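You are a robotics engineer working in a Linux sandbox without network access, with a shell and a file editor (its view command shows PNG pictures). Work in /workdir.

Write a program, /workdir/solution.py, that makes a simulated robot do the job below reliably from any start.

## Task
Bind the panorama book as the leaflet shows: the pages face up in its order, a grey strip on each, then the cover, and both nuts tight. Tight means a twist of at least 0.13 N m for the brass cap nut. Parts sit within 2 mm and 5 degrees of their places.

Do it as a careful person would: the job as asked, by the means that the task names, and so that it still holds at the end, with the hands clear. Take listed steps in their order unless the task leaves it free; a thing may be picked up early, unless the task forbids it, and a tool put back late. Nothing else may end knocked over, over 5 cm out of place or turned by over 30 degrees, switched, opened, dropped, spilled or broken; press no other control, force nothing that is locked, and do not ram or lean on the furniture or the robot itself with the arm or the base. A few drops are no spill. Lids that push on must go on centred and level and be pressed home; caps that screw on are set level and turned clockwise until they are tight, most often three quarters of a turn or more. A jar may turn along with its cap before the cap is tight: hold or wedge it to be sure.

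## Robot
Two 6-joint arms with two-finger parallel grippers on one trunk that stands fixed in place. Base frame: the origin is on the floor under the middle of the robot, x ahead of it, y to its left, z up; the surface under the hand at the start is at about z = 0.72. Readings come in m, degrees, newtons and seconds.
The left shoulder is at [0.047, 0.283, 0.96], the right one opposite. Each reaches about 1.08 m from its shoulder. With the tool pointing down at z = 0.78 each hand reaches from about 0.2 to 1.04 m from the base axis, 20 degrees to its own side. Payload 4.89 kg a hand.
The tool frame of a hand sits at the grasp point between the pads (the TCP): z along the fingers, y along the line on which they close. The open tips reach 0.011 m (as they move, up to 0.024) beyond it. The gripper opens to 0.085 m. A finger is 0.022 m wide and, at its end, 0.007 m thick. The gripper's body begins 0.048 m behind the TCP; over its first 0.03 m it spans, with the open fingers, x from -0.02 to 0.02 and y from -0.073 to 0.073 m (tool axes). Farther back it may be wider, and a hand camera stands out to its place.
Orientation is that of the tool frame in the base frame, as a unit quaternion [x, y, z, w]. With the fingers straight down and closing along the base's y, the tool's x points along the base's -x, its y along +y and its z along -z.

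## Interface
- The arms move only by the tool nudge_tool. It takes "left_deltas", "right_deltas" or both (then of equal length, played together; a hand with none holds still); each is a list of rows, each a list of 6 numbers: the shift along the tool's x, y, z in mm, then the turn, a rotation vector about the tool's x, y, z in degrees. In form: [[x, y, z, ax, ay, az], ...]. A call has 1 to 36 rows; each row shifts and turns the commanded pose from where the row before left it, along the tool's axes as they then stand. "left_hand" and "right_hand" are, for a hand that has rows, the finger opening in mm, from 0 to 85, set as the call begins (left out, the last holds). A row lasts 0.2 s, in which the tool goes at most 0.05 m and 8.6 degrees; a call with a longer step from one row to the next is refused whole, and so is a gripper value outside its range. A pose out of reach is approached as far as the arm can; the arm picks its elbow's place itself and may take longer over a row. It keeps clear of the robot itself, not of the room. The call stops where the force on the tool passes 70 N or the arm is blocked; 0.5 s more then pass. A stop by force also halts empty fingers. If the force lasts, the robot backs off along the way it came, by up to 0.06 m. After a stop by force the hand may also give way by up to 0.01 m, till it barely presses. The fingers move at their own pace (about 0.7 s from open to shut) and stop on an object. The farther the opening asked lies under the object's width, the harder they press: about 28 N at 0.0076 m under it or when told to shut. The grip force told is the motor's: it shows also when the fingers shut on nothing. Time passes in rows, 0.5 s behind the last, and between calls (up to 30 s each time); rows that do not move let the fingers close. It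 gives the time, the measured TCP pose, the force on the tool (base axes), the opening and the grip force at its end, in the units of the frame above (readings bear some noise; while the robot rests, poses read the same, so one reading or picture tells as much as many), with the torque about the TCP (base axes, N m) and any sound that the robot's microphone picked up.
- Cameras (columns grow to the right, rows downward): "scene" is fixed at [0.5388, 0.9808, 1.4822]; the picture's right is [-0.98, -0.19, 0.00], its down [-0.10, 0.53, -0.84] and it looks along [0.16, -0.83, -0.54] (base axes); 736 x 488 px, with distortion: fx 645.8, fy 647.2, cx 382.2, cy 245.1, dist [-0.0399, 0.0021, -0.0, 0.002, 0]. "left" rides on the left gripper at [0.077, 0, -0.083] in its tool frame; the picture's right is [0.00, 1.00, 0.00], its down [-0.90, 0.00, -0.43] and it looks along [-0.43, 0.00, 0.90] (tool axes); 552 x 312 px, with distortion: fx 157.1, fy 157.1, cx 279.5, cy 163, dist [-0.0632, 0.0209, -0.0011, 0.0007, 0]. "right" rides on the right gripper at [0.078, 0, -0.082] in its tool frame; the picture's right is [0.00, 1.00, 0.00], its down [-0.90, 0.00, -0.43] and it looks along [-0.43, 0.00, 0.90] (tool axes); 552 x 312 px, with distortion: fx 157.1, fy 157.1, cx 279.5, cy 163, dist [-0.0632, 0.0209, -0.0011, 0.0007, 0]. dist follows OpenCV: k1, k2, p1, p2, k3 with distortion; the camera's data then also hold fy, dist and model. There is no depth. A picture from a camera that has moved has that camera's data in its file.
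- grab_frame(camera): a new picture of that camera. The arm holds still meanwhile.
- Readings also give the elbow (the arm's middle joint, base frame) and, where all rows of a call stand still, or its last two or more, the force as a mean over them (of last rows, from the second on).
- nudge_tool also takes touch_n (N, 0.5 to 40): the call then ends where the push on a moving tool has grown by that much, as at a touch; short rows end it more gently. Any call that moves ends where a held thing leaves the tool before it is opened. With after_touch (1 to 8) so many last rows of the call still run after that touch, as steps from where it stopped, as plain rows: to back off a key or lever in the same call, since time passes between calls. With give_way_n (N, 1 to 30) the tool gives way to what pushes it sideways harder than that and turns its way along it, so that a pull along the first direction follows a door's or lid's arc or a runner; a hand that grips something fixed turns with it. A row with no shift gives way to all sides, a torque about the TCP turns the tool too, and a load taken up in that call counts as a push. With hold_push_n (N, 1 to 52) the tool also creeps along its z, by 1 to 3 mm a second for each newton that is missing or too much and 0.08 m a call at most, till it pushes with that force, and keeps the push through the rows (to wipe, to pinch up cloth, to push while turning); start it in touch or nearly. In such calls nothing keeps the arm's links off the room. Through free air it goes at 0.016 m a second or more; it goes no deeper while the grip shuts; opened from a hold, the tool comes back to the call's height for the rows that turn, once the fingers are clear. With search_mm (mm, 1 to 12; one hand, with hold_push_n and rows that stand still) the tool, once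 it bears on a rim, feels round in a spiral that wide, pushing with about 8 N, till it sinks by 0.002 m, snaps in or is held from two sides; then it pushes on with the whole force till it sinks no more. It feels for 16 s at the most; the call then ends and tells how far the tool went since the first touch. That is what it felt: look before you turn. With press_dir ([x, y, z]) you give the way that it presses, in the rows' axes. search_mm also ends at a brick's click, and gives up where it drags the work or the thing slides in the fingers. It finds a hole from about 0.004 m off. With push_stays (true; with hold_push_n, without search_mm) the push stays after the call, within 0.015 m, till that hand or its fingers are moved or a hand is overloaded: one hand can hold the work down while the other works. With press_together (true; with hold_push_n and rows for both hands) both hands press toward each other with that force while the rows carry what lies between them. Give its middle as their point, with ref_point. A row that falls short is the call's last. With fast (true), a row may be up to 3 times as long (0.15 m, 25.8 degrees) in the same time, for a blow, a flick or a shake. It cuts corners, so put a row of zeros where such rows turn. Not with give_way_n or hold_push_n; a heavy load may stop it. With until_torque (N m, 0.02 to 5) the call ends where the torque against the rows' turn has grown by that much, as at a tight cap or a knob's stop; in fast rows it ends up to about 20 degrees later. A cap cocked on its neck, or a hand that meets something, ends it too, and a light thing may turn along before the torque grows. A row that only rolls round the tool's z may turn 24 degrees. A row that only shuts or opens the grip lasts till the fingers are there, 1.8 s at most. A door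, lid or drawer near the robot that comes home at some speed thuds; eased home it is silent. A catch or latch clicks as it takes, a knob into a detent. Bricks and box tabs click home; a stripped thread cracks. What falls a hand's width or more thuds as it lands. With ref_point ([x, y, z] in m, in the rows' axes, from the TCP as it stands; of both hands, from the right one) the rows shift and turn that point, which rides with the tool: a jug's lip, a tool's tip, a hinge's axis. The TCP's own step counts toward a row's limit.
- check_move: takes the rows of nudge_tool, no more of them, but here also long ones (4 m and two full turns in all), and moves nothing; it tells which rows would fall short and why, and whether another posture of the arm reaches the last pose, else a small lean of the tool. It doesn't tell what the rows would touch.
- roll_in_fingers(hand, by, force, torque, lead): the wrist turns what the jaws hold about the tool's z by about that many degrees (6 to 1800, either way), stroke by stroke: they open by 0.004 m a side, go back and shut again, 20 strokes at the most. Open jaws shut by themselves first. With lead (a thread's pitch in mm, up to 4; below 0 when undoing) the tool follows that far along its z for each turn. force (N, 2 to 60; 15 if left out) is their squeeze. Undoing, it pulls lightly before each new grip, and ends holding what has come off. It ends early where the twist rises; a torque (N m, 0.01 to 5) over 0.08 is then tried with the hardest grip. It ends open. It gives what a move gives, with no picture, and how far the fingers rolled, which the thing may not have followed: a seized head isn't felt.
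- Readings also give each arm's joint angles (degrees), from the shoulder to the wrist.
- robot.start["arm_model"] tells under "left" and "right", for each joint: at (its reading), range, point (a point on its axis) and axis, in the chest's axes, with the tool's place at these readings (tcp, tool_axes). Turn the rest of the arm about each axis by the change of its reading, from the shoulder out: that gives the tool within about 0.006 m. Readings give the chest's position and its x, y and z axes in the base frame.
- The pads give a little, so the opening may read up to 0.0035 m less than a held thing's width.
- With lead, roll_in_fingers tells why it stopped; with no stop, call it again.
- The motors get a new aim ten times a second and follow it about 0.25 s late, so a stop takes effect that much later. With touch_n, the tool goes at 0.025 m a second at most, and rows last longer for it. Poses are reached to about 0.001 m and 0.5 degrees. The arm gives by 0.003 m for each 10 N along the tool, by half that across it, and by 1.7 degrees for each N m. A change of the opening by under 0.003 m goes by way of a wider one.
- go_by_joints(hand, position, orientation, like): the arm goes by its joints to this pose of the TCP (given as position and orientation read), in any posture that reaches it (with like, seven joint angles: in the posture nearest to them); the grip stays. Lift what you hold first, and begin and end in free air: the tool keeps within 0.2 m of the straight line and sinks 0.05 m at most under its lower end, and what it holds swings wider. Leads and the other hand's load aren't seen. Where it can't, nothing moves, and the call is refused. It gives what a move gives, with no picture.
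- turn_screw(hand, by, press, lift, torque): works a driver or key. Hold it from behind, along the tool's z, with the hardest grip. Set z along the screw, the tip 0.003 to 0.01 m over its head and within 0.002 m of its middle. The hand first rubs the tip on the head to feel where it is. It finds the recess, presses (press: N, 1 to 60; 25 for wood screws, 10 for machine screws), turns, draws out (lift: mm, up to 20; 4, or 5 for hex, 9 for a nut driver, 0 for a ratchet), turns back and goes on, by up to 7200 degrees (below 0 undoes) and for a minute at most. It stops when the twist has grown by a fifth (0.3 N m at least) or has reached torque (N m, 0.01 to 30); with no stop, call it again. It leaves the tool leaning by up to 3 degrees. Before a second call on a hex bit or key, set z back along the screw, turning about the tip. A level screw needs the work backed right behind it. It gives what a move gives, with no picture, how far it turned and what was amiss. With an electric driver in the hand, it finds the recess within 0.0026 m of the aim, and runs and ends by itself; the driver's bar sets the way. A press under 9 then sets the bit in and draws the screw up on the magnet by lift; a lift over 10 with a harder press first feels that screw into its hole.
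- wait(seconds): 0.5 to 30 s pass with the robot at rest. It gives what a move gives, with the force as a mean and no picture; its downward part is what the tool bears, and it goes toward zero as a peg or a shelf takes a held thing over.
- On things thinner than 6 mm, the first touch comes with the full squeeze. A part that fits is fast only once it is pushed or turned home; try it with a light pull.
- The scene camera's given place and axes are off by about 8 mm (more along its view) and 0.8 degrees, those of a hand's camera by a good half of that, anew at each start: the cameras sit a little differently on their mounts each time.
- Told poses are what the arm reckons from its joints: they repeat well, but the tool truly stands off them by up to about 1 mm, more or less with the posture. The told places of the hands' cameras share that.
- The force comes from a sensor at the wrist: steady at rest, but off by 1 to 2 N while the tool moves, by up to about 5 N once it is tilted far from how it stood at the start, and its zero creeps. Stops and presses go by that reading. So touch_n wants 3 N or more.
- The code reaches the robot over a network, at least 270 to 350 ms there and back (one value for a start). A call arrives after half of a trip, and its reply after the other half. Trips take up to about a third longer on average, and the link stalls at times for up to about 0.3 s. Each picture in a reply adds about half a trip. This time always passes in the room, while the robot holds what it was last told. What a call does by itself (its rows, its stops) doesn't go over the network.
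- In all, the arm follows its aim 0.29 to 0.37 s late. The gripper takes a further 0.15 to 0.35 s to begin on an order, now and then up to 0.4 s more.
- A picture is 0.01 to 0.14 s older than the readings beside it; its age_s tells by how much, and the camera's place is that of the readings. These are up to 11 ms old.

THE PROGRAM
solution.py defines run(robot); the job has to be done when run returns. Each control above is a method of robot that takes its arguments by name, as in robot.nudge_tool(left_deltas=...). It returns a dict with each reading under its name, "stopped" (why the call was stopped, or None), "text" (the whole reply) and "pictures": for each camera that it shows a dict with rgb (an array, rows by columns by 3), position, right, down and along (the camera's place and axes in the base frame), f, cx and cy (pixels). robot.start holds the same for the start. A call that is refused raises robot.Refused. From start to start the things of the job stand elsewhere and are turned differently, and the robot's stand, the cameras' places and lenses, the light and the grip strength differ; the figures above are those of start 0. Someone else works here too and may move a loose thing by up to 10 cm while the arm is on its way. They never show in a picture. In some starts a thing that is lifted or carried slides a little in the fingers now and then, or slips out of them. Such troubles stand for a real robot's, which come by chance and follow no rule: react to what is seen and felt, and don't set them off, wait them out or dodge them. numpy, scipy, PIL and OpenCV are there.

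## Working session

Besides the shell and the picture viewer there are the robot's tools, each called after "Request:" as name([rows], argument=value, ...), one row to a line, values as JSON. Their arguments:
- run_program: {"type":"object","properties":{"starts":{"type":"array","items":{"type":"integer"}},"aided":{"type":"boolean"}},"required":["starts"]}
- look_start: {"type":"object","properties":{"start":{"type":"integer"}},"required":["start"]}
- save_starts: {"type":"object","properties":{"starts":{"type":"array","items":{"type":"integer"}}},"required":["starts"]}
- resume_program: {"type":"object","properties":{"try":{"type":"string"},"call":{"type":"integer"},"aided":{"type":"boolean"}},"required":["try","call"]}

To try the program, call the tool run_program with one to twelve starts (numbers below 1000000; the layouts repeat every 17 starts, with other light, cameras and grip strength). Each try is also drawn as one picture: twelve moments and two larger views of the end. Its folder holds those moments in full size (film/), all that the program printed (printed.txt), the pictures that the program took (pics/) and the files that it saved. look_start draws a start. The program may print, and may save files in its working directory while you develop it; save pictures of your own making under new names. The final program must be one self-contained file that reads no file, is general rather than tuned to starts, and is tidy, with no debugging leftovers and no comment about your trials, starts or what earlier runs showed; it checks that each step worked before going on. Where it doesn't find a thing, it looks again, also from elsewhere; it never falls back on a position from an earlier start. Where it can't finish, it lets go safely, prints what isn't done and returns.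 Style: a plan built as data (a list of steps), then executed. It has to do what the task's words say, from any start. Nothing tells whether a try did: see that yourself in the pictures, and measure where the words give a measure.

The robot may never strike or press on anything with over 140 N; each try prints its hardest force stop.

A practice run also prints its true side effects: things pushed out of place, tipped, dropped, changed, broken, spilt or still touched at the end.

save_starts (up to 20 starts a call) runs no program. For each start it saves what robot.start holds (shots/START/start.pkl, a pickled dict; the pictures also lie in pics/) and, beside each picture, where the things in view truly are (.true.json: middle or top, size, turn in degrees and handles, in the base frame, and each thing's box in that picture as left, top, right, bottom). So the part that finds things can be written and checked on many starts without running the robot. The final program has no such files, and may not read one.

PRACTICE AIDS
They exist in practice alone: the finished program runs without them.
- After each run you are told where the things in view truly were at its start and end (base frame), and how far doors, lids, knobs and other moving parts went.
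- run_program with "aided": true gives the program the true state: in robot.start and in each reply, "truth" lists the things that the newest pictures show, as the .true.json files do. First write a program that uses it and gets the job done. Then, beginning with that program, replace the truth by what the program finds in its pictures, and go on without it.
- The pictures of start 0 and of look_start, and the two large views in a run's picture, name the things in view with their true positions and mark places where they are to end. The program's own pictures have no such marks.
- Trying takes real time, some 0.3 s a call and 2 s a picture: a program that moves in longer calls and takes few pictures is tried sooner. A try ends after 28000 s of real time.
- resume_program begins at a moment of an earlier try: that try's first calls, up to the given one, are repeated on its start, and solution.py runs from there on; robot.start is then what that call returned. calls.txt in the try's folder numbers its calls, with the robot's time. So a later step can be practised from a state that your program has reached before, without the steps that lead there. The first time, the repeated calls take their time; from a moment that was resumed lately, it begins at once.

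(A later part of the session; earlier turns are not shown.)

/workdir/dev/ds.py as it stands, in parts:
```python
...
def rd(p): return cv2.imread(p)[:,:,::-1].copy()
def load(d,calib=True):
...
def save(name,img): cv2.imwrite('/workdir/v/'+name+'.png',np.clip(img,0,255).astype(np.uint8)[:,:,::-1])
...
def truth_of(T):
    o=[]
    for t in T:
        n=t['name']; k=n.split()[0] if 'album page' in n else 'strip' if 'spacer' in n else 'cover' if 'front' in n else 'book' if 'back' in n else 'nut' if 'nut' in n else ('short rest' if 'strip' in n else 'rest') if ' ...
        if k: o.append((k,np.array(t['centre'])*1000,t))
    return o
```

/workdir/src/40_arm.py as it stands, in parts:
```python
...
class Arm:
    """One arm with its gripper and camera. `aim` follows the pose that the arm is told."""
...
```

```bash
cd /workdir; ls runs | tail -20; cat runs/025*/printed.txt | cut -c1-260; cat dev/t23.py; python3 -c "
import json,glob
f=glob.glob('shots/0/*scene.true.json')+glob.glob('shots/0/pics/*scene.true.json')
print(f)
T=json.load(open(f[0]))
T=T if isinstance(T,list) else T.get('things',T)
for t in T: print(t)
" | cut -c1-260
```

```text
013_start6
014_start2
015_start2
016_start2
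017_start2
018_start2
019_start34
019_start35
019_start37
019_start38
019_start40
019_start41
019_start42
019_start43
020_start34
021_start34
022_start34
023_start34
024_start34
025_start34
 1)]
[34]   wait [ -4.5 -11.1   1. ] [24.5  2.9 -0.8] [-6.1, -1.2, 34.9] [('space', [827, -84, 755], 128.0, 1), ('green', [840, -51, 755], -92.0, 1)]
 real 485 cpu 2
from ds import *
import json
def poses(k,c,t):
    sh=SHAPES[k]; L,W,H=np.ptp(sh.corners,axis=0); span=(t['foot_top_z'][1]-t['foot_top_z'][0])*1000; tl=np.radians(t['tilt'])
    out=[]
    a=np.radians(np.arange(0,90.1,0.5)); e=np.abs(np.sin(tl)*(L*np.cos(a)+W*np.sin(a))+H*np.cos(tl)-span)
    for ai in a[e<max(e.min()+0.3,1.0)][[0,-1]]:
        for sx in (1,-1):
            for sy in (1,-1):
                d=np.array([sx*np.cos(ai),sy*np.sin(ai),0]); R=twist(np.r_[0,0,0,np.cross(d,UP)*tl])
                R=turn('z',t['yaw']-heading(R))@R
                out.append(pose(c)@R@pose((0,0,-H/2)))
    return out
for s in range(17):
    V,cams,T,_=load(s,False); tr=[x for x in truth_of(T) if x[0] in RISE and x[0]!='nut']
    seen=[];tr2=[]
    for x in tr:
        if not any(np.linalg.norm(x[1]-y)<3 for y in seen): seen.append(x[1]); tr2.append(x)
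    S=pickle.load(open('cache/scene%d.pkl'%s,'rb'))[0]
    def found(k,c):
        m=[(p,sc) for kk,p,sc in S if kk==k and np.linalg.norm(Thing(k,p).centre-c)<8]
        return m[0] if m else None
    for a,b in itertools.combinations(tr2,2):
        if a[0]!='strip': a,b=b,a
        A,B=[Thing(x[0],pose(x[1])@turn('z',x[2]['yaw'])) for x in (a,b)]
        pts=apply(inverse(B.pose)@A.pose,A.shape.face); ins=np.all(np.abs(pts[:,:2])<B.shape.corners[:,:2].max(0)-1,1)
        if ins.sum()<2: continue
        fa,fb=found(*a[:2]),found(*b[:2]); r=[]
        for pa in poses(*a):
            for pb in poses(*b):
                z=apply(inverse(pb)@pa,A.shape.sole)[ins,2]; r.append((round(z.min()),round(z.max())))
        print(s,a[0],a[1].round(),a[2]['tilt'],'%.2f'%fa[1] if fa else 'MISS','|',b[0],b[1].round(),b[2]['tilt'],'share %.2f'%ins.mean(),sorted(set(x for x in r if x[1]-x[0]<=1)))
['shots/0/pics/000_scene.true.json']
{'name': 'red album page', 'centre': [0.666, -0.019, 0.74], 'size': [0.14, 0.056, 0.006], 'yaw': 8.0, 'tilt': 0, 'foot_top_z': [0.737, 0.742], 'box': [386, 260, 460, 282]}
{'name': 'spacer strip', 'centre': [0.666, 0.055, 0.728], 'size': [0.14, 0.016, 0.004], 'yaw': -18.0, 'tilt': 12, 'foot_top_z': [0.72, 0.736], 'box': [382, 283, 454, 317]}
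{'name': 'yellow album page', 'centre': [0.768, -0.318, 0.74], 'size': [0.14, 0.056, 0.006], 'yaw': -91.0, 'tilt': 0, 'foot_top_z': [0.737, 0.742], 'box': [388, 177, 416, 208]}
{'name': 'spacer strip', 'centre': [0.94, 0.146, 0.729], 'size': [0.14, 0.016, 0.004], 'yaw': -92.0, 'tilt': 13, 'foot_top_z': [0.72, 0.738], 'box': [236, 289, 275, 335]}
{'name': 'green album page', 'centre': [0.912, 0.135, 0.734], 'size': [0.14, 0.056, 0.006], 'yaw': 49.0, 'tilt': 13, 'foot_top_z': [0.72, 0.747], 'box': [231, 284, 314, 331]}
{'name': 'spacer strip', 'centre': [0.679, -0.068, 0.739], 'size': [0.14, 0.016, 0.004], 'yaw': -1.0, 'tilt': 0, 'foot_top_z': [0.737, 0.74], 'box': [385, 249, 456, 262]}
{'name': 'blue album page', 'centre': [0.903, -0.306, 0.733], 'size': [0.14, 0.056, 0.006], 'yaw': 75.0, 'tilt': 20, 'foot_top_z': [0.72, 0.746], 'box': [315, 176, 365, 207]}
{'name': 'spacer strip', 'centre': [0.589, 0.082, 0.722], 'size': [0.14, 0.016, 0.004], 'yaw': 78.0, 'tilt': 0, 'foot_top_z': [0.72, 0.723], 'box': [440, 293, 474, 343]}
{'name': 'purple album page', 'centre': [0.724, 0.275, 0.732], 'size': [0.14, 0.056, 0.006], 'yaw': -174.0, 'tilt': 20, 'foot_top_z': [0.72, 0.744], 'box': [311, 360, 404, 400]}
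{'name': 'spacer strip', 'centre': [0.733, -0.116, 0.739], 'size': [0.14, 0.016, 0.004], 'yaw': -124.0, 'tilt': 0, 'foot_top_z': [0.737, 0.741], 'box': [370, 225, 424, 255]}
{'name': 'front album cover', 'centre': [0.665, -0.355, 0.737], 'size': [0.14, 0.056, 0.004], 'yaw': 79.0, 'tilt': 6, 'foot_top_z': [0.728, 0.747], 'box': [424, 170, 466, 208]}
{'name': 'brass cap nut', 'centre': [0.92, -0.115, 0.726], 'size': [0.018, 0.018, 0.012], 'yaw': -41.0, 'tilt': 0, 'foot_top_z': [0.72, 0.731], 'box': [306, 231, 315, 241]}
{'name': 'brass cap nut', 'centre': [0.898, -0.004, 0.726], 'size': [0.018, 0.018, 0.012], 'yaw': 76.0, 'tilt': 0, 'foot_top_z': [0.72, 0.731], 'box': [300, 263, 310, 272]}
{'name': 'page rest', 'centre': [0.755, 0.185, 0.728], 'size': [0.15, 0.25, 0.017], 'yaw': -90.0, 'tilt': 0, 'foot_top_z': [0.72, 0.737], 'box': [267, 304, 432, 385]}
{'name': 'cover rest', 'centre': [0.768, -0.318, 0.728], 'size': [0.15, 0.25, 0.017], 'yaw': -91.0, 'tilt': 0, 'foot_top_z': [0.72, 0.737], 'box': [338, 174, 454, 220]}
{'name': 'strip rest', 'centre': [0.679, -0.068, 0.728], 'size': [0.15, 0.23, 0.017], 'yaw': -1.0, 'tilt': 0, 'foot_top_z': [0.72, 0.737], 'box': [370, 224, 465, 304]}
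```

```bash
cd /workdir; head -c 3500 runs/025*/printed.txt; echo; cat dev/mk.py dev/rec.py; cat dev/ds.py | head -60
```

```text
 1)]
[34]   wait [ -4.5 -11.1   1. ] [24.5  2.9 -0.8] [-6.1, -1.2, 34.9] [('space', [827, -84, 755], 128.0, 1), ('green', [840, -51, 755], -92.0, 1)]
 real 485 cpu 2

"""mk.py [run call] [extra.py]: builds solution.py; with run+call it resumes from that checkpoint."""
import sys,glob,pickle,base64,zlib
a=sys.argv[1:]; s=''.join(open(f).read() for f in sorted(glob.glob('/workdir/src/*.py')))
extra=[x for x in a if x.endswith('.py')]; a=[x for x in a if not x.endswith('.py')]
if a==['final']:
    s=''.join(l for l in s.splitlines(True) if not l.rstrip().endswith('# DEV'))
    while '\n\n\n\n' in s: s=s.replace('\n\n\n\n','\n\n\n')
else:
    if a:
        C=pickle.load(open(sorted(glob.glob('/workdir/runs/'+a[0]+'*'))[0]+'/ck.pkl','rb'))
        s+='\nimport base64,zlib,pickle\nCK=pickle.loads(zlib.decompress(base64.b64decode(%r)))\n'%base64.b64encode(zlib.compress(C[int(a[1])]))
        s+='def run(robot):\n    execute(restore(robot,CK),PLAN[CK["index"]:])\n'
    for x in extra: s+=open('/workdir/dev/'+x).read()
    s+=open('/workdir/dev/rec.py').read()
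open('/workdir/solution.py','w').write(s); compile(s,'solution.py','exec')

# ---- DEV ----
import pickle as _pk, time as _tm, sys as _sys, traceback as _tb
np.set_printoptions(precision=2,suppress=True,linewidth=200,legacy='1.25')
class Rec:
    def __init__(s,r):
        s._r=r; s.start=r.start; s.Refused=r.Refused; s.log=[('start',{},s._strip(r.start),'')]; s.tag=''; s.truth={}; s._note(r.start)
    def _note(s,r):
        for t in r.get('truth') or []: s.truth[(t['name'],tuple(t['centre']))]=t
    def _strip(s,r):
        r=dict(r); r['pictures']={c:{k:v for k,v in p.items() if k!='rgb'} for c,p in (r.get('pictures') or {}).items()}; return r
    def __getattr__(s,n):
        f=getattr(s._r,n)
        def g(**k):
            r=f(**k); s._note(r); s.log.append((n,k,s._strip(r),s.tag)); return r
        return g
_CK={}
def checkpoint(job,step):
    sc=job.scene; n=len(job.robot.log)-1; print('== step',*step.values())
    if sc is None: return
    T=lambda L:[(t.kind,t.pose,t.score,(),t.under) for t in L]
    _CK[n]=_pk.dumps(dict(step=step,index=next((i for i,p in enumerate(PLAN) if p is step),None),
        arms={a.side:({k:(vars(v) if k=='load' and v else v) for k,v in vars(a).items() if k not in('robot','camera','reading')},{k:v for k,v in vars(a.camera).items() if k!='rays'}) for a in job.arms},
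        nuts={k:sc.stack.index(v) for k,v in job.nuts.items()}, job={k:v for k,v in vars(job).items() if k not in('robot','arms','scene','nuts')}, stack=T(sc.stack),
        things=T(sc.things),fixed={k:(t.kind,t.pose,t.score) for k,t in sc.fixed.items()},origin=sc.overview.origin,table=np.minimum(sc.table,255).astype(np.uint8)))
def restore(robot,ck):
    job=Binder.__new__(Binder); job.robot=robot; job.failures=[]; job.surveys=1; vars(job).update({k:v for k,v in ck['job'].items() if k!='level'}); job.arms=[]
    for side,(av,cv) in ck['arms'].items():
        a=Arm.__new__(Arm); a.load=None; vars(a).update(av); a.robot=robot; a.reading=robot.start
        if a.load: a.load=Load(**a.load)
        a.camera=Camera(dict(position=(0,0,0),right=(1,0,0),down=(0,1,0),along=(0,0,1),f=cv['focal'][0],fy=cv['focal'][1],cx=cv['centre'][0],cy=cv['centre'][1],dist=cv['dist'],rgb=np.zeros(cv['shape'])),np.eye(4)); vars(a.camera).update(cv); job.arms.append(a)
    sc=job.scene=Scene.__new__(Scene); sc.stack=[Thing(*t) for t in ck['stack']]; sc.things=[Thing(*t) for t in ck['things']]; sc.fixed={k:Thing(*t) for k,t in ck['fixed'].items()}
    job.nuts={k:sc.stack[v] for k,v in ck.get('nuts',{}).items()}
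    sc.overview=Chart.__new__(Chart); sc.overview.origin=ck['origin']; sc.table=ck['table'].astype(np.float32)
    return job
_run=run
def run(robot):
    rec=Rec(robot); out=_sys.stdout; f=open('out.txt','w'); t0=_tm.time(); c0=_tm.process_time()
    class W:
        def write(s,t): f.write(t if t=='\n' or t==' ' or not s.nl else '[%d] '%(len(rec.log)-1)+t); s.nl=t.endswith('\n')
        def flush(s): pass
        nl=True
    _sys.stdout=W()
    try: _run(rec)
    except SystemExit: pass
    except Exception: f.write(_tb.format_exc())
    finally:
        _sys.stdout=out; f.close(); _pk.dump(rec.log,open('rec.pkl','wb')); _pk.dump(_CK,open('ck.pkl','wb'))
        print(open('out.txt').read()[-150:],'real %.0f cpu %.0f'%(_tm.time()-t0,_tm.process_time()-c0))
import pickle,glob,os,time,sys,numpy as np
for _f in sorted(glob.glob('/workdir/src/*.py')): exec(compile(open(_f).read(),_f,'exec'))
np.set_printoptions(precision=2,suppress=True,linewidth=190)
def rundir(s): return sorted(glob.glob('/workdir/runs/00[678]_start%d'%(s+17)))[0]
def meas(r,h): return pose(np.array(r[h+'_position'])*1000,Rotation.from_quat(r[h+'_orientation']).as_matrix())
def rd(p): return cv2.imread(p)[:,:,::-1].copy()
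def load(d,calib=True):
    if isinstance(d,int): d=rundir(d)
    L=pickle.load(open(d+'/rec.pkl','rb')); s=L[0][2]; cams={}; V={'left':[],'right':[]}; last=s; T={}
    for h in V: s['pictures'][h]['rgb']=rd(d+'/pics/000_%s.png'%h); cams[h]=Camera(s['pictures'][h],meas(s,h))
    fs=sorted(f for f in glob.glob(d+'/pics/*.png') if not os.path.basename(f).startswith('000_')); i=0
    for n,(name,k,r,tag) in enumerate(L):
        for t in r.get('truth') or []: T[(t['name'],tuple(t['centre']))]=t
        if name=='grab_frame':
            h=k['camera']; p=r['pictures'][h]; p['rgb']=rd(fs[i]); assert h in fs[i]; i+=1
            v=View(p,cams[h],last[h+'_gripper_width']*1000,meas(last,h)[:3,3]); v.tag=tag; v.call=n; v.side=h; v.last=last; V[h].append(v)
        elif 'left_position' in r: last=r
    c='/workdir/dev/cache/cal_'+os.path.basename(d)+'.pkl'
    if calib:
        if os.path.exists(c):
            for h,(a,b) in pickle.load(open(c,'rb')).items(): cams[h].fix,cams[h].told=a,b
            for h in V:
                for v in V[h]: v.clear=cams[h].clear_of_gripper(v.opening)
                if V[h]: cams[h].tone=table_tone([v for v in V[h] if v.tag=='survey'])
        else:
            for h in V:
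                if V[h]: cams[h].calibrate([v for v in V[h] if v.tag=='survey'])
            pickle.dump({h:(cams[h].fix,cams[h].told) for h in V},open(c,'wb'))
    return V,cams,list(T.values()),s
def save(name,img): cv2.imwrite('/workdir/v/'+name+'.png',np.clip(img,0,255).astype(np.uint8)[:,:,::-1])
def grid(I,n):
    I=list(I)+[np.zeros_like(I[0])]*(-len(I)%n)
    return np.vstack([np.hstack(I[i:i+n]) for i in range(0,len(I),n)])

PAL=np.array([(120,70,40),(230,190,130),(255,255,255),(110,130,150),(255,110,140),(255,0,0),(255,255,0),(0,200,0),(0,80,255),(160,0,255)],float)
def paint(v): return np.einsum('khw,kc->hwc',v.layers.reshape(-1,312,552)[:len(PAL)]/255,PAL)*(0.4+0.6*v.clear[...,None])

def overlay(v,things,k=2):
    im=cv2.resize(v.rgb,None,fx=k,fy=k,interpolation=cv2.INTER_CUBIC).clip(0,255).astype(np.uint8).copy()
    for t in things:
        P=t.shape.outline(t.pose,v)[0]; Q=apply(t.pose,P); px=v.project(Q); ok=apply(inverse(v.pose),Q)[:,2]>30
        for p in px[ok]: cv2.circle(im,tuple(((p+0.5)*k*16-8).astype(int)),12,(0,255,255) if t.kind!='strip' else (0,255,0),-1,cv2.LINE_AA,4)
    return im
def truth_of(T):
    o=[]
    for t in T:
        n=t['name']; k=n.split()[0] if 'album page' in n else 'strip' if 'spacer' in n else 'cover' if 'front' in n else 'book' if 'back' in n else 'nut' if 'nut' in n else ('short rest' if 'strip' in n else 'rest') if 'rest' in n else 'leaflet' if 'leaflet' in n else None
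        if k: o.append((k,np.array(t['centre'])*1000,t))
    return o
```

```bash
cd /workdir/dev; timeout 500 python3 t23.py 2>&1 | cut -c1-200
```

```text
0 strip [940. 146. 729.] 13 0.46 | green [912. 135. 734.] 13 share 0.52 [(-9, -9), (-9, -8), (0, 1), (1, 1), (1, 2)]
1 strip [825. -98. 738.] 14 0.69 | yellow [ 708. -128.  733.] 8 share 0.09 [(1, 2), (2, 3), (9, 10)]
2 strip [685. -84. 739.] 0 0.30 | yellow [ 677. -109.  742.] 4 share 0.51 [(-4, -3), (-1, 0)]
3 strip [700. 122. 731.] 8 0.48 | green [662. 146. 740.] 0 share 0.38 []
7 strip [ 713. -121.  730.] 16 0.43 | yellow [717. -84. 740.] 15 share 0.20 [(-18, -18), (-18, -17), (0, 1), (1, 1), (2, 3)]
8 strip [667. 149. 735.] 16 MISS | red [707. 144. 742.] 16 share 0.70 [(-8, -8), (-8, -7), (-7, -7), (-4, -4), (-4, -3)]
8 strip [711. -96. 739.] 0 0.42 | purple [698. -70. 742.] 2 share 0.53 [(-3, -3), (-1, -1)]
9 strip [ 871. -326.  730.] 0 0.34 | yellow [ 870. -364.  740.] 0 share 0.44 [(-9, -9)]
10 strip [ 752. -237.  741.] 10 0.59 | blue [ 797. -278.  738.] 9 share 0.28 [(-5, -4), (-4, -4), (-4, -3), (11, 12), (12, 12), (12, 13)]
11 strip [935. 134. 722.] 0 0.63 | red [944. 204. 725.] 2 share 0.14 [(-3, -3), (-3, -2), (-2, -2), (-2, -1), (-1, -1)]
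11 strip [704. -81. 739.] 0 0.56 | green [728. -23. 739.] 1 share 0.37 [(0, 0), (1, 1), (2, 2)]
13 strip [640.  24. 737.] 6 MISS | red [680. -16. 742.] 6 share 0.29 [(-11, -10), (-10, -10), (-10, -9), (-9, -9), (-9, -8), (0, 1), (1, 1), (1, 2), (2, 2), (2, 3)]
13 strip [631. -62. 738.] 7 MISS | red [680. -16. 742.] 6 share 0.53 []
13 strip [920.   4. 728.] 5 0.59 | green [872.  93. 737.] 5 share 0.14 [(-17, -16), (-16, -16), (-16, -15), (-14, -13), (-13, -12), (-4, -3), (-3, -2), (-1, 0), (0, 0), (1, 1)]
14 strip [628. 190. 738.] 8 0.67 | red [736. 235. 734.] 8 share 0.16 [(-4, -3), (-3, -3), (-3, -2), (-2, -2), (12, 12), (13, 13), (13, 14)]
15 strip [924. -32. 723.] 1 0.56 | green [934.  63. 723.] 1 share 0.31 [(-1, -1), (0, 0), (0, 1), (1, 1), (1, 2), (2, 2), (3, 3)]
16 strip [ 670. -167.  738.] 7 MISS | yellow [ 677. -159.  741.] 7 share 0.69 [(-4, -3), (-3, -3), (-1, -1), (-1, 0)]
```

```bash
cd /workdir; for r in 022 023 024 025; do echo == $r; cat runs/${r}*/out.txt | grep -v "wedged?\|home" | cut -c1-230 | tail -28; done; cat dev/rl.py
```

```text
== 022
[5] 4.20455061983471 (-66.8 0.0 25.3 | -0.0 -16.0 -0.0) 26.0 True
[13]   no touch (-0.2 -0.8 1.5 | -0.1 0.2 0.2) growth 0.5
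[15] grip 15.9 22.0
[15] (834.6 -4.5 782.1 | 113.4 113.4 -25.1) [ 0.   -0.42 -0.91] [-0.    0.91 -0.42] True
[17] feel True (833.3 -4.5 783.5 | 113.5 113.2 -25.3)
[18] press [-6.5  0.7 24.5] (833.4 -4.5 782.9 | 113.3 112.7 -25.4)
[19] [('space', [827, -77, 754], 134.0, 1), ('green', [840, -50, 754], -90.0, 0), ('back ', [840, -50, 757], -90.0, 0)]
[19] == step thread strip
[20] 9 None [ 2.2 -1.5 -0.3] [-0.1  0.4  0.2] [-9.8  9.2  0.3] [0.22, 0.13, -0.03] [-4.3, -2.2, 24.9] 15.9
[21] 12 None [ 2.6 -2.  -0.2] [0.2 0.6 0.3] [-13.7  11.9   0.3] [0.33, 0.24, -0.02] [-3.5, -3.3, 24.4] 15.9
[22] 15 None [ 3.1 -2.5 -0.3] [0.6 1.  0.3] [-17.8  16.6   0.9] [0.48, 0.38, -0.06] [-2.5, -4.2, 24.1] 15.9
[23] 18 None [ 6.2 -5.8 -0.5] [0.5 0.9 0.3] [-15.9  14.2  -0.2] [0.38, 0.34, -0.04] [-2.3, -3.9, 24.0] 15.9
[24] 21 None [ 8.3 -7.9 -0.6] [0.4 0.8 0.3] [-14.3  13.4   1. ] [0.46, 0.31, -0.07] [-2.3, -3.8, 24.1] 15.9
[25] 24 None [ 10.8 -10.8  -0.8] [0.4 0.7 0.2] [-13.1  12.5   0.1] [0.36, 0.21, -0.07] [-2.6, -3.6, 24.6] 15.9
[26] 27 None [ 13.3 -12.7  -0.5] [0.3 0.6 0.2] [-13.   11.5  -0.2] [0.4, 0.22, -0.07] [-2.3, -3.9, 24.8] 15.9
[27] 30 None [ 14.5 -14.2  -0.8] [0.4 0.8 0.3] [-15.6  12.9   1.3] [0.49, 0.3, -0.07] [-2.3, -3.8, 24.3] 15.9
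[28] [('space', [830, -80, 754], 134.0, 1), ('green', [841, -52, 754], -90.0, 0), ('back ', [841, -51, 757], -90.0, 0)]
== 023
[5] 4.204550619834711 (-66.8 0.0 25.3 | -0.0 -16.0 0.0) 26.0 True
[11]   no touch (0.2 -0.9 1.3 | -0.0 0.4 0.1) growth 0.5
[13] grip 15.9 22.0
[13] (834.6 -4.5 782.1 | 113.4 113.4 -25.1) [ 0.   -0.42 -0.91] [-0.    0.91 -0.42] True
[15] feel True (833.4 -4.6 783.4 | 113.7 113.4 -25.4)
[16] press [-9.9  1.6 34.7] (833.6 -4.5 782.6 | 113.8 112.8 -25.3)
[17] [('space', [827, -77, 754], 133.0, 1), ('green', [840, -50, 754], -90.0, 0), ('back ', [840, -50, 757], -90.0, 0)]
[17] == step thread strip
[18] 4 None [-1.5 -1.8 -0.6] [-0.1 -0.4 -0.4] [8.9 3.8 0.1] [0.14, -0.14, -0.34] [-10.1, 0.5, 35.0] 15.9
[19] 8 None [-2.4 -2.8 -0.5] [ 0.1 -1.  -0.6] [17.6  9.6 -0.4] [0.23, -0.26, -0.41] [-9.5, -0.8, 35.5] 15.9
[20] 12 None [-3.3 -3.4 -0.4] [ 0.4 -1.4 -0.8] [25.5 14.9 -1.2] [0.29, -0.46, -0.49] [-10.3, -0.8, 35.7] 16.5
[21] [('space', [826, -78, 754], 132.0, 1), ('green', [839, -51, 754], -91.0, 0), ('back ', [840, -51, 757], -91.0, 0)]
[22] 16 None [-4.  -4.1  0. ] [ 0.6 -2.  -0.9] [32.6 20.2 -3.4] [0.3, -0.53, -0.59] [-9.9, -0.6, 36.7] 15.9
[23] 20 None [-4.8 -4.9  0.5] [ 0.9 -2.5 -1. ] [40.9 27.  -3.6] [0.44, -0.76, -0.71] [-10.4, -0.6, 37.1] 15.9
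[24] 24 stopped in row 3 (right hand): the held thing left the tool; the commanded pose is now the measured one [-4.2 -4.7  0.7] [ 1.3 -3.2 -1.8] [ 8.3  3.1 -0.5] [0.31, 0.04, -0.34] [-8.7, 0.0, 34.5] 16.5
== 024
[12] block [(5, 1.14), (15, 0.94), (29, 0.64), (50, 0.44), (29, 0.74), (14, 0.94), (4, 0.84)]
[25] page [(5, 0.24), (14, 0.04), (29, -0.16), (50, -0.26), (31, -0.16), (14, 0.14), (7, 0.34)]
== 025
[5] 4.20455061983471 (-66.8 0.0 25.3 | -0.0 -16.0 -0.0) 26.0 True
[11]   no touch (-0.2 -1.0 1.5 | -0.2 0.3 0.3) growth 0.5
[13] grip 15.9 21.9
[13] (834.6 -4.5 782.1 | 113.4 113.4 -25.1) [ 0.   -0.42 -0.91] [-0.    0.91 -0.42] True
[15] feel True (833.5 -4.3 783.4 | 113.7 113.2 -25.1)
[16] press [-10.3   1.5  34.9] (833.6 -4.2 782.6 | 113.6 112.6 -25.2)
[17] [('space', [827, -77, 754], 133.0, 1), ('green', [840, -50, 754], -91.0, 0), ('back ', [840, -50, 757], -90.0, 0)]
[17] == step thread strip
[18] pull None [ 2.2 -1.3 -0.6] [0.1 0.3 0.2] [-9.7 10.3  0.1] [0.29, 0.03, -0.03] [-5.9, -1.7, 33.0] 15.9
[20]   wait [ 3.1 -3.1 -0.6] [-6.7  6.4 -0.5] [-5.0, -2.6, 34.1] [('space', [830, -80, 754], 133.0, 1), ('green', [841, -51, 754], -90.0, 0)]
[22]   wait [ 3.8 -4.1 -0.5] [-5.1  5.1 -0.7] [-4.8, -2.5, 33.7] [('space', [831, -80, 754], 133.0, 1), ('green', [841, -51, 754], -90.0, 0)]
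[24]   wait [ 4.3 -4.8 -0.5] [-3.6  3.6 -0.7] [-4.9, -2.4, 33.4] [('space', [831, -81, 754], 133.0, 1), ('green', [841, -51, 754], -90.0, 0)]
[25] back None [ 2.  -4.2 -0.3] [-0.5 -0.4 -0.4] [  6.5 -10.2  -0.1] [0.09, -0.1, -0.22] [-6.7, -0.6, 35.0] 15.9
[26] side None [-1.5 -6.1  0.6] [ 0.3 -2.5 -1.1] [37.  16.2 -3.4] [0.22, -0.72, -0.62] [-8.8, -1.5, 36.5] 15.9
[28]   wait [-3.9 -8.7  1.1] [27.8  9.  -1.1] [-7.0, -0.9, 35.4] [('space', [828, -81, 755], 128.0, 1), ('green', [840, -51, 755], -92.0, 1)]
[30]   wait [-3.8 -9.7  1.1] [27.6  6.3 -1.1] [-6.6, -1.1, 35.1] [('space', [828, -82, 756], 128.0, 1), ('green', [840, -51, 755], -92.0, 1)]
[32]   wait [ -4.  -10.1   1.1] [27.1  5.1 -0.6] [-5.9, -1.1, 34.7] [('space', [828, -83, 756], 128.0, 1), ('green', [840, -51, 755], -92.0, 1)]
[34]   wait [ -4.5 -11.1   1. ] [24.5  2.9 -0.8] [-6.1, -1.2, 34.9] [('space', [827, -84, 755], 128.0, 1), ('green', [840, -51, 755], -92.0, 1)]
from ds import *
def runlog(d):
    d=d if d.startswith('/') else sorted(glob.glob('/workdir/runs/'+d+'*'))[0]
    L=pickle.load(open(d+'/rec.pkl','rb')); fs=sorted(f for f in glob.glob(d+'/pics/*.png') if not os.path.basename(f).startswith('000_'))
    idx=[n for n,l in enumerate(L) if l[0]=='grab_frame']
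    if len(fs)>len(idx): fs=fs[len(L[0][2]['pictures']):]
    return d,L,dict(zip(idx,fs))
def show(d,calls,crop=(130,430,20,312),k=2,n=3,name='a'):
    d,L,P=runlog(d); I=[]
    for c in calls:
        c=max(i for i in P if i<=c); im=cv2.resize(rd(P[c])[crop[2]:crop[3],crop[0]:crop[1]],None,fx=k,fy=k,interpolation=cv2.INTER_CUBIC)
        im=(255*(im/255.)**0.75).astype(np.uint8); cv2.putText(im,str(c),(4,18),0,0.6,(0,255,255),2); I.append(im)
    save(name,grid(I,n))
def calls(d,a,b):
    d,L,P=runlog(d)
    for n in range(a,min(b+1,len(L))):
        name,k,r,_=L[n]
        if name=='grab_frame': print(n,'look',k['camera']); continue
        h=k.get('hand') or ('left' if 'left_deltas' in k else 'right'); D=np.array(k.get(h+'_deltas',[[0]*6]))
        print(n,name[:5],h[0],len(D),D.sum(0).round(1),{a:b for a,b in k.items() if 'deltas' not in a},'t%.1f'%r['t'],(np.array(r[h+'_position'])*1000).round(1),'w%.1f g%.0f'%(r[h+'_gripper_width']*1000,r[h+'_grip_force']),r[h+'_wrist_force'],(r['stopped'] or '')[:60])
if __name__=='__main__':
    if sys.argv[1]=='show': show(sys.argv[2],list(map(int,sys.argv[3:])))
    if sys.argv[1]=='full': show(sys.argv[2],list(map(int,sys.argv[3:])),(0,552,0,312),1.4,2)
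    if sys.argv[1]=='truth':
        d,L,P=runlog(sys.argv[2])
        for c in map(int,sys.argv[3:]):
            c=max(i for i in P if i<=c); print(c,[(k[:5],*(x.round().astype(int).tolist()),round(t['yaw']),round(t['tilt'])) for k,x,t in truth_of(L[c][2].get('truth') or []) if k not in RESTS+('leaflet',)])
    if sys.argv[1]=='calls': calls(sys.argv[2],int(sys.argv[3]),int(sys.argv[4]))
def ckload(d,call=None):
    C=pickle.load(open(d+'/ck.pkl','rb')); n=max([k for k in C if call is None or k<=call] or [min(C)]); return n,pickle.loads(C[n])
_ns={}; exec(open('/workdir/dev/rec.py').read().split('_CK={}')[1].split('_run=run')[0],globals())
class FakeRobot: pass
def jobat(d,call=None):
    d,L,P=runlog(d); n,ck=ckload(d,call); r=FakeRobot(); r.start=L[0][2]; job=restore(r,ck); cams={a.side:a.camera for a in job.arms}
    def view(c):
        h=L[c][1]['camera']; p=dict(L[c][2]['pictures'][h]); p['rgb']=rd(P[c]); last=next(L[i][2] for i in range(c,-1,-1) if 'left_position' in L[i][2])
        v=View(p,cams[h],last[h+'_gripper_width']*1000,meas(last,h)[:3,3]); v.call=c; v.side=h; return v
    return job,view,L,P
```

```bash
cd /workdir; ls runs/025_start34 runs/025_start34/pics | head -40; cd dev; python3 -c "
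from ds import *
for s in range(17):
    V,cams,T,st=load(s,False); print(s,[(k,c.round().tolist(),t['yaw']) for k,c,t in truth_of(T) if k in('book','leaflet')][:2])
class R: start=st
a=Arm(R,'left'); print(a.hand_length,a.wrist_link,a.span,a.offset,a.base)
"
```

```text
runs/025_start34:
calls.txt
ck.pkl
film
film.png
out.txt
pics
printed.txt
rec.pkl
solution.py

runs/025_start34/pics:
241_left.json
241_left.png
244_right.json
244_right.png
246_right.json
246_right.png
248_right.json
248_right.png
250_right.json
250_right.png
259_scene.json
259_scene.png
263_scene.json
263_scene.png
266_scene.json
266_scene.png
269_scene.json
269_scene.png
274_scene.json
274_scene.png
276_scene.json
276_scene.png
278_scene.json
278_scene.png
280_scene.json
280_scene.png
0 [('book', [840.0, -50.0, 757.0], -90.0), ('leaflet', [1120.0, -51.0, 853.0], -93.0)]
1 [('book', [840.0, 0.0, 757.0], -90.0), ('leaflet', [1113.0, 39.0, 853.0], -88.0)]
2 [('book', [840.0, 0.0, 757.0], -90.0), ('leaflet', [1120.0, -35.0, 853.0], -92.0)]
3 [('book', [840.0, 0.0, 757.0], -90.0), ('leaflet', [1099.0, 0.0, 853.0], -90.0)]
4 [('book', [840.0, -50.0, 757.0], -90.0), ('leaflet', [1130.0, 14.0, 853.0], -91.0)]
5 [('book', [890.0, -200.0, 757.0], -90.0), ('leaflet', [1149.0, -200.0, 853.0], -90.0)]
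6 [('book', [840.0, -50.0, 757.0], -90.0), ('leaflet', [1130.0, 1.0, 853.0], -99.0)]
7 [('book', [840.0, 0.0, 757.0], -90.0), ('leaflet', [1118.0, 117.0, 853.0], -94.0)]
8 [('book', [840.0, -50.0, 757.0], -90.0), ('leaflet', [1133.0, 9.0, 853.0], -94.0)]
9 [('book', [840.0, -50.0, 757.0], -90.0), ('leaflet', [1121.0, -163.0, 853.0], -93.0)]
10 [('book', [840.0, -50.0, 757.0], -90.0), ('leaflet', [1138.0, -35.0, 853.0], -83.0)]
11 [('book', [840.0, -50.0, 757.0], -90.0), ('leaflet', [1130.0, -35.0, 853.0], -91.0)]
12 [('leaflet', [1088.0, -93.0, 853.0], -90.0), ('book', [840.0, -50.0, 757.0], -90.0)]
13 [('leaflet', [1119.0, -154.0, 853.0], -77.0), ('book', [840.0, -50.0, 757.0], -90.0)]
14 [('book', [790.0, 0.0, 757.0], -90.0), ('leaflet', [1079.0, 53.0, 853.0], -95.0)]
15 [('book', [840.0, -50.0, 757.0], -90.0), ('leaflet', [1123.0, -54.0, 853.0], -87.0)]
16 [('leaflet', [1118.0, -108.0, 853.0], -87.0), ('book', [840.0, 0.0, 757.0], -90.0)]
241.98727027896166 99.98638999999999 817.087749696341 -134.00159 [ 59.9 419.9 960. ]
```

```bash
cd /workdir/dev; python3 -c "
from ds import *
im=rd('/workdir/runs/025_start34/pics/280_scene.png'); save('a',cv2.resize(im[0:330,130:560],None,fx=2.5,fy=2.5,interpolation=cv2.INTER_CUBIC))
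"
```

```text
(no output)
```

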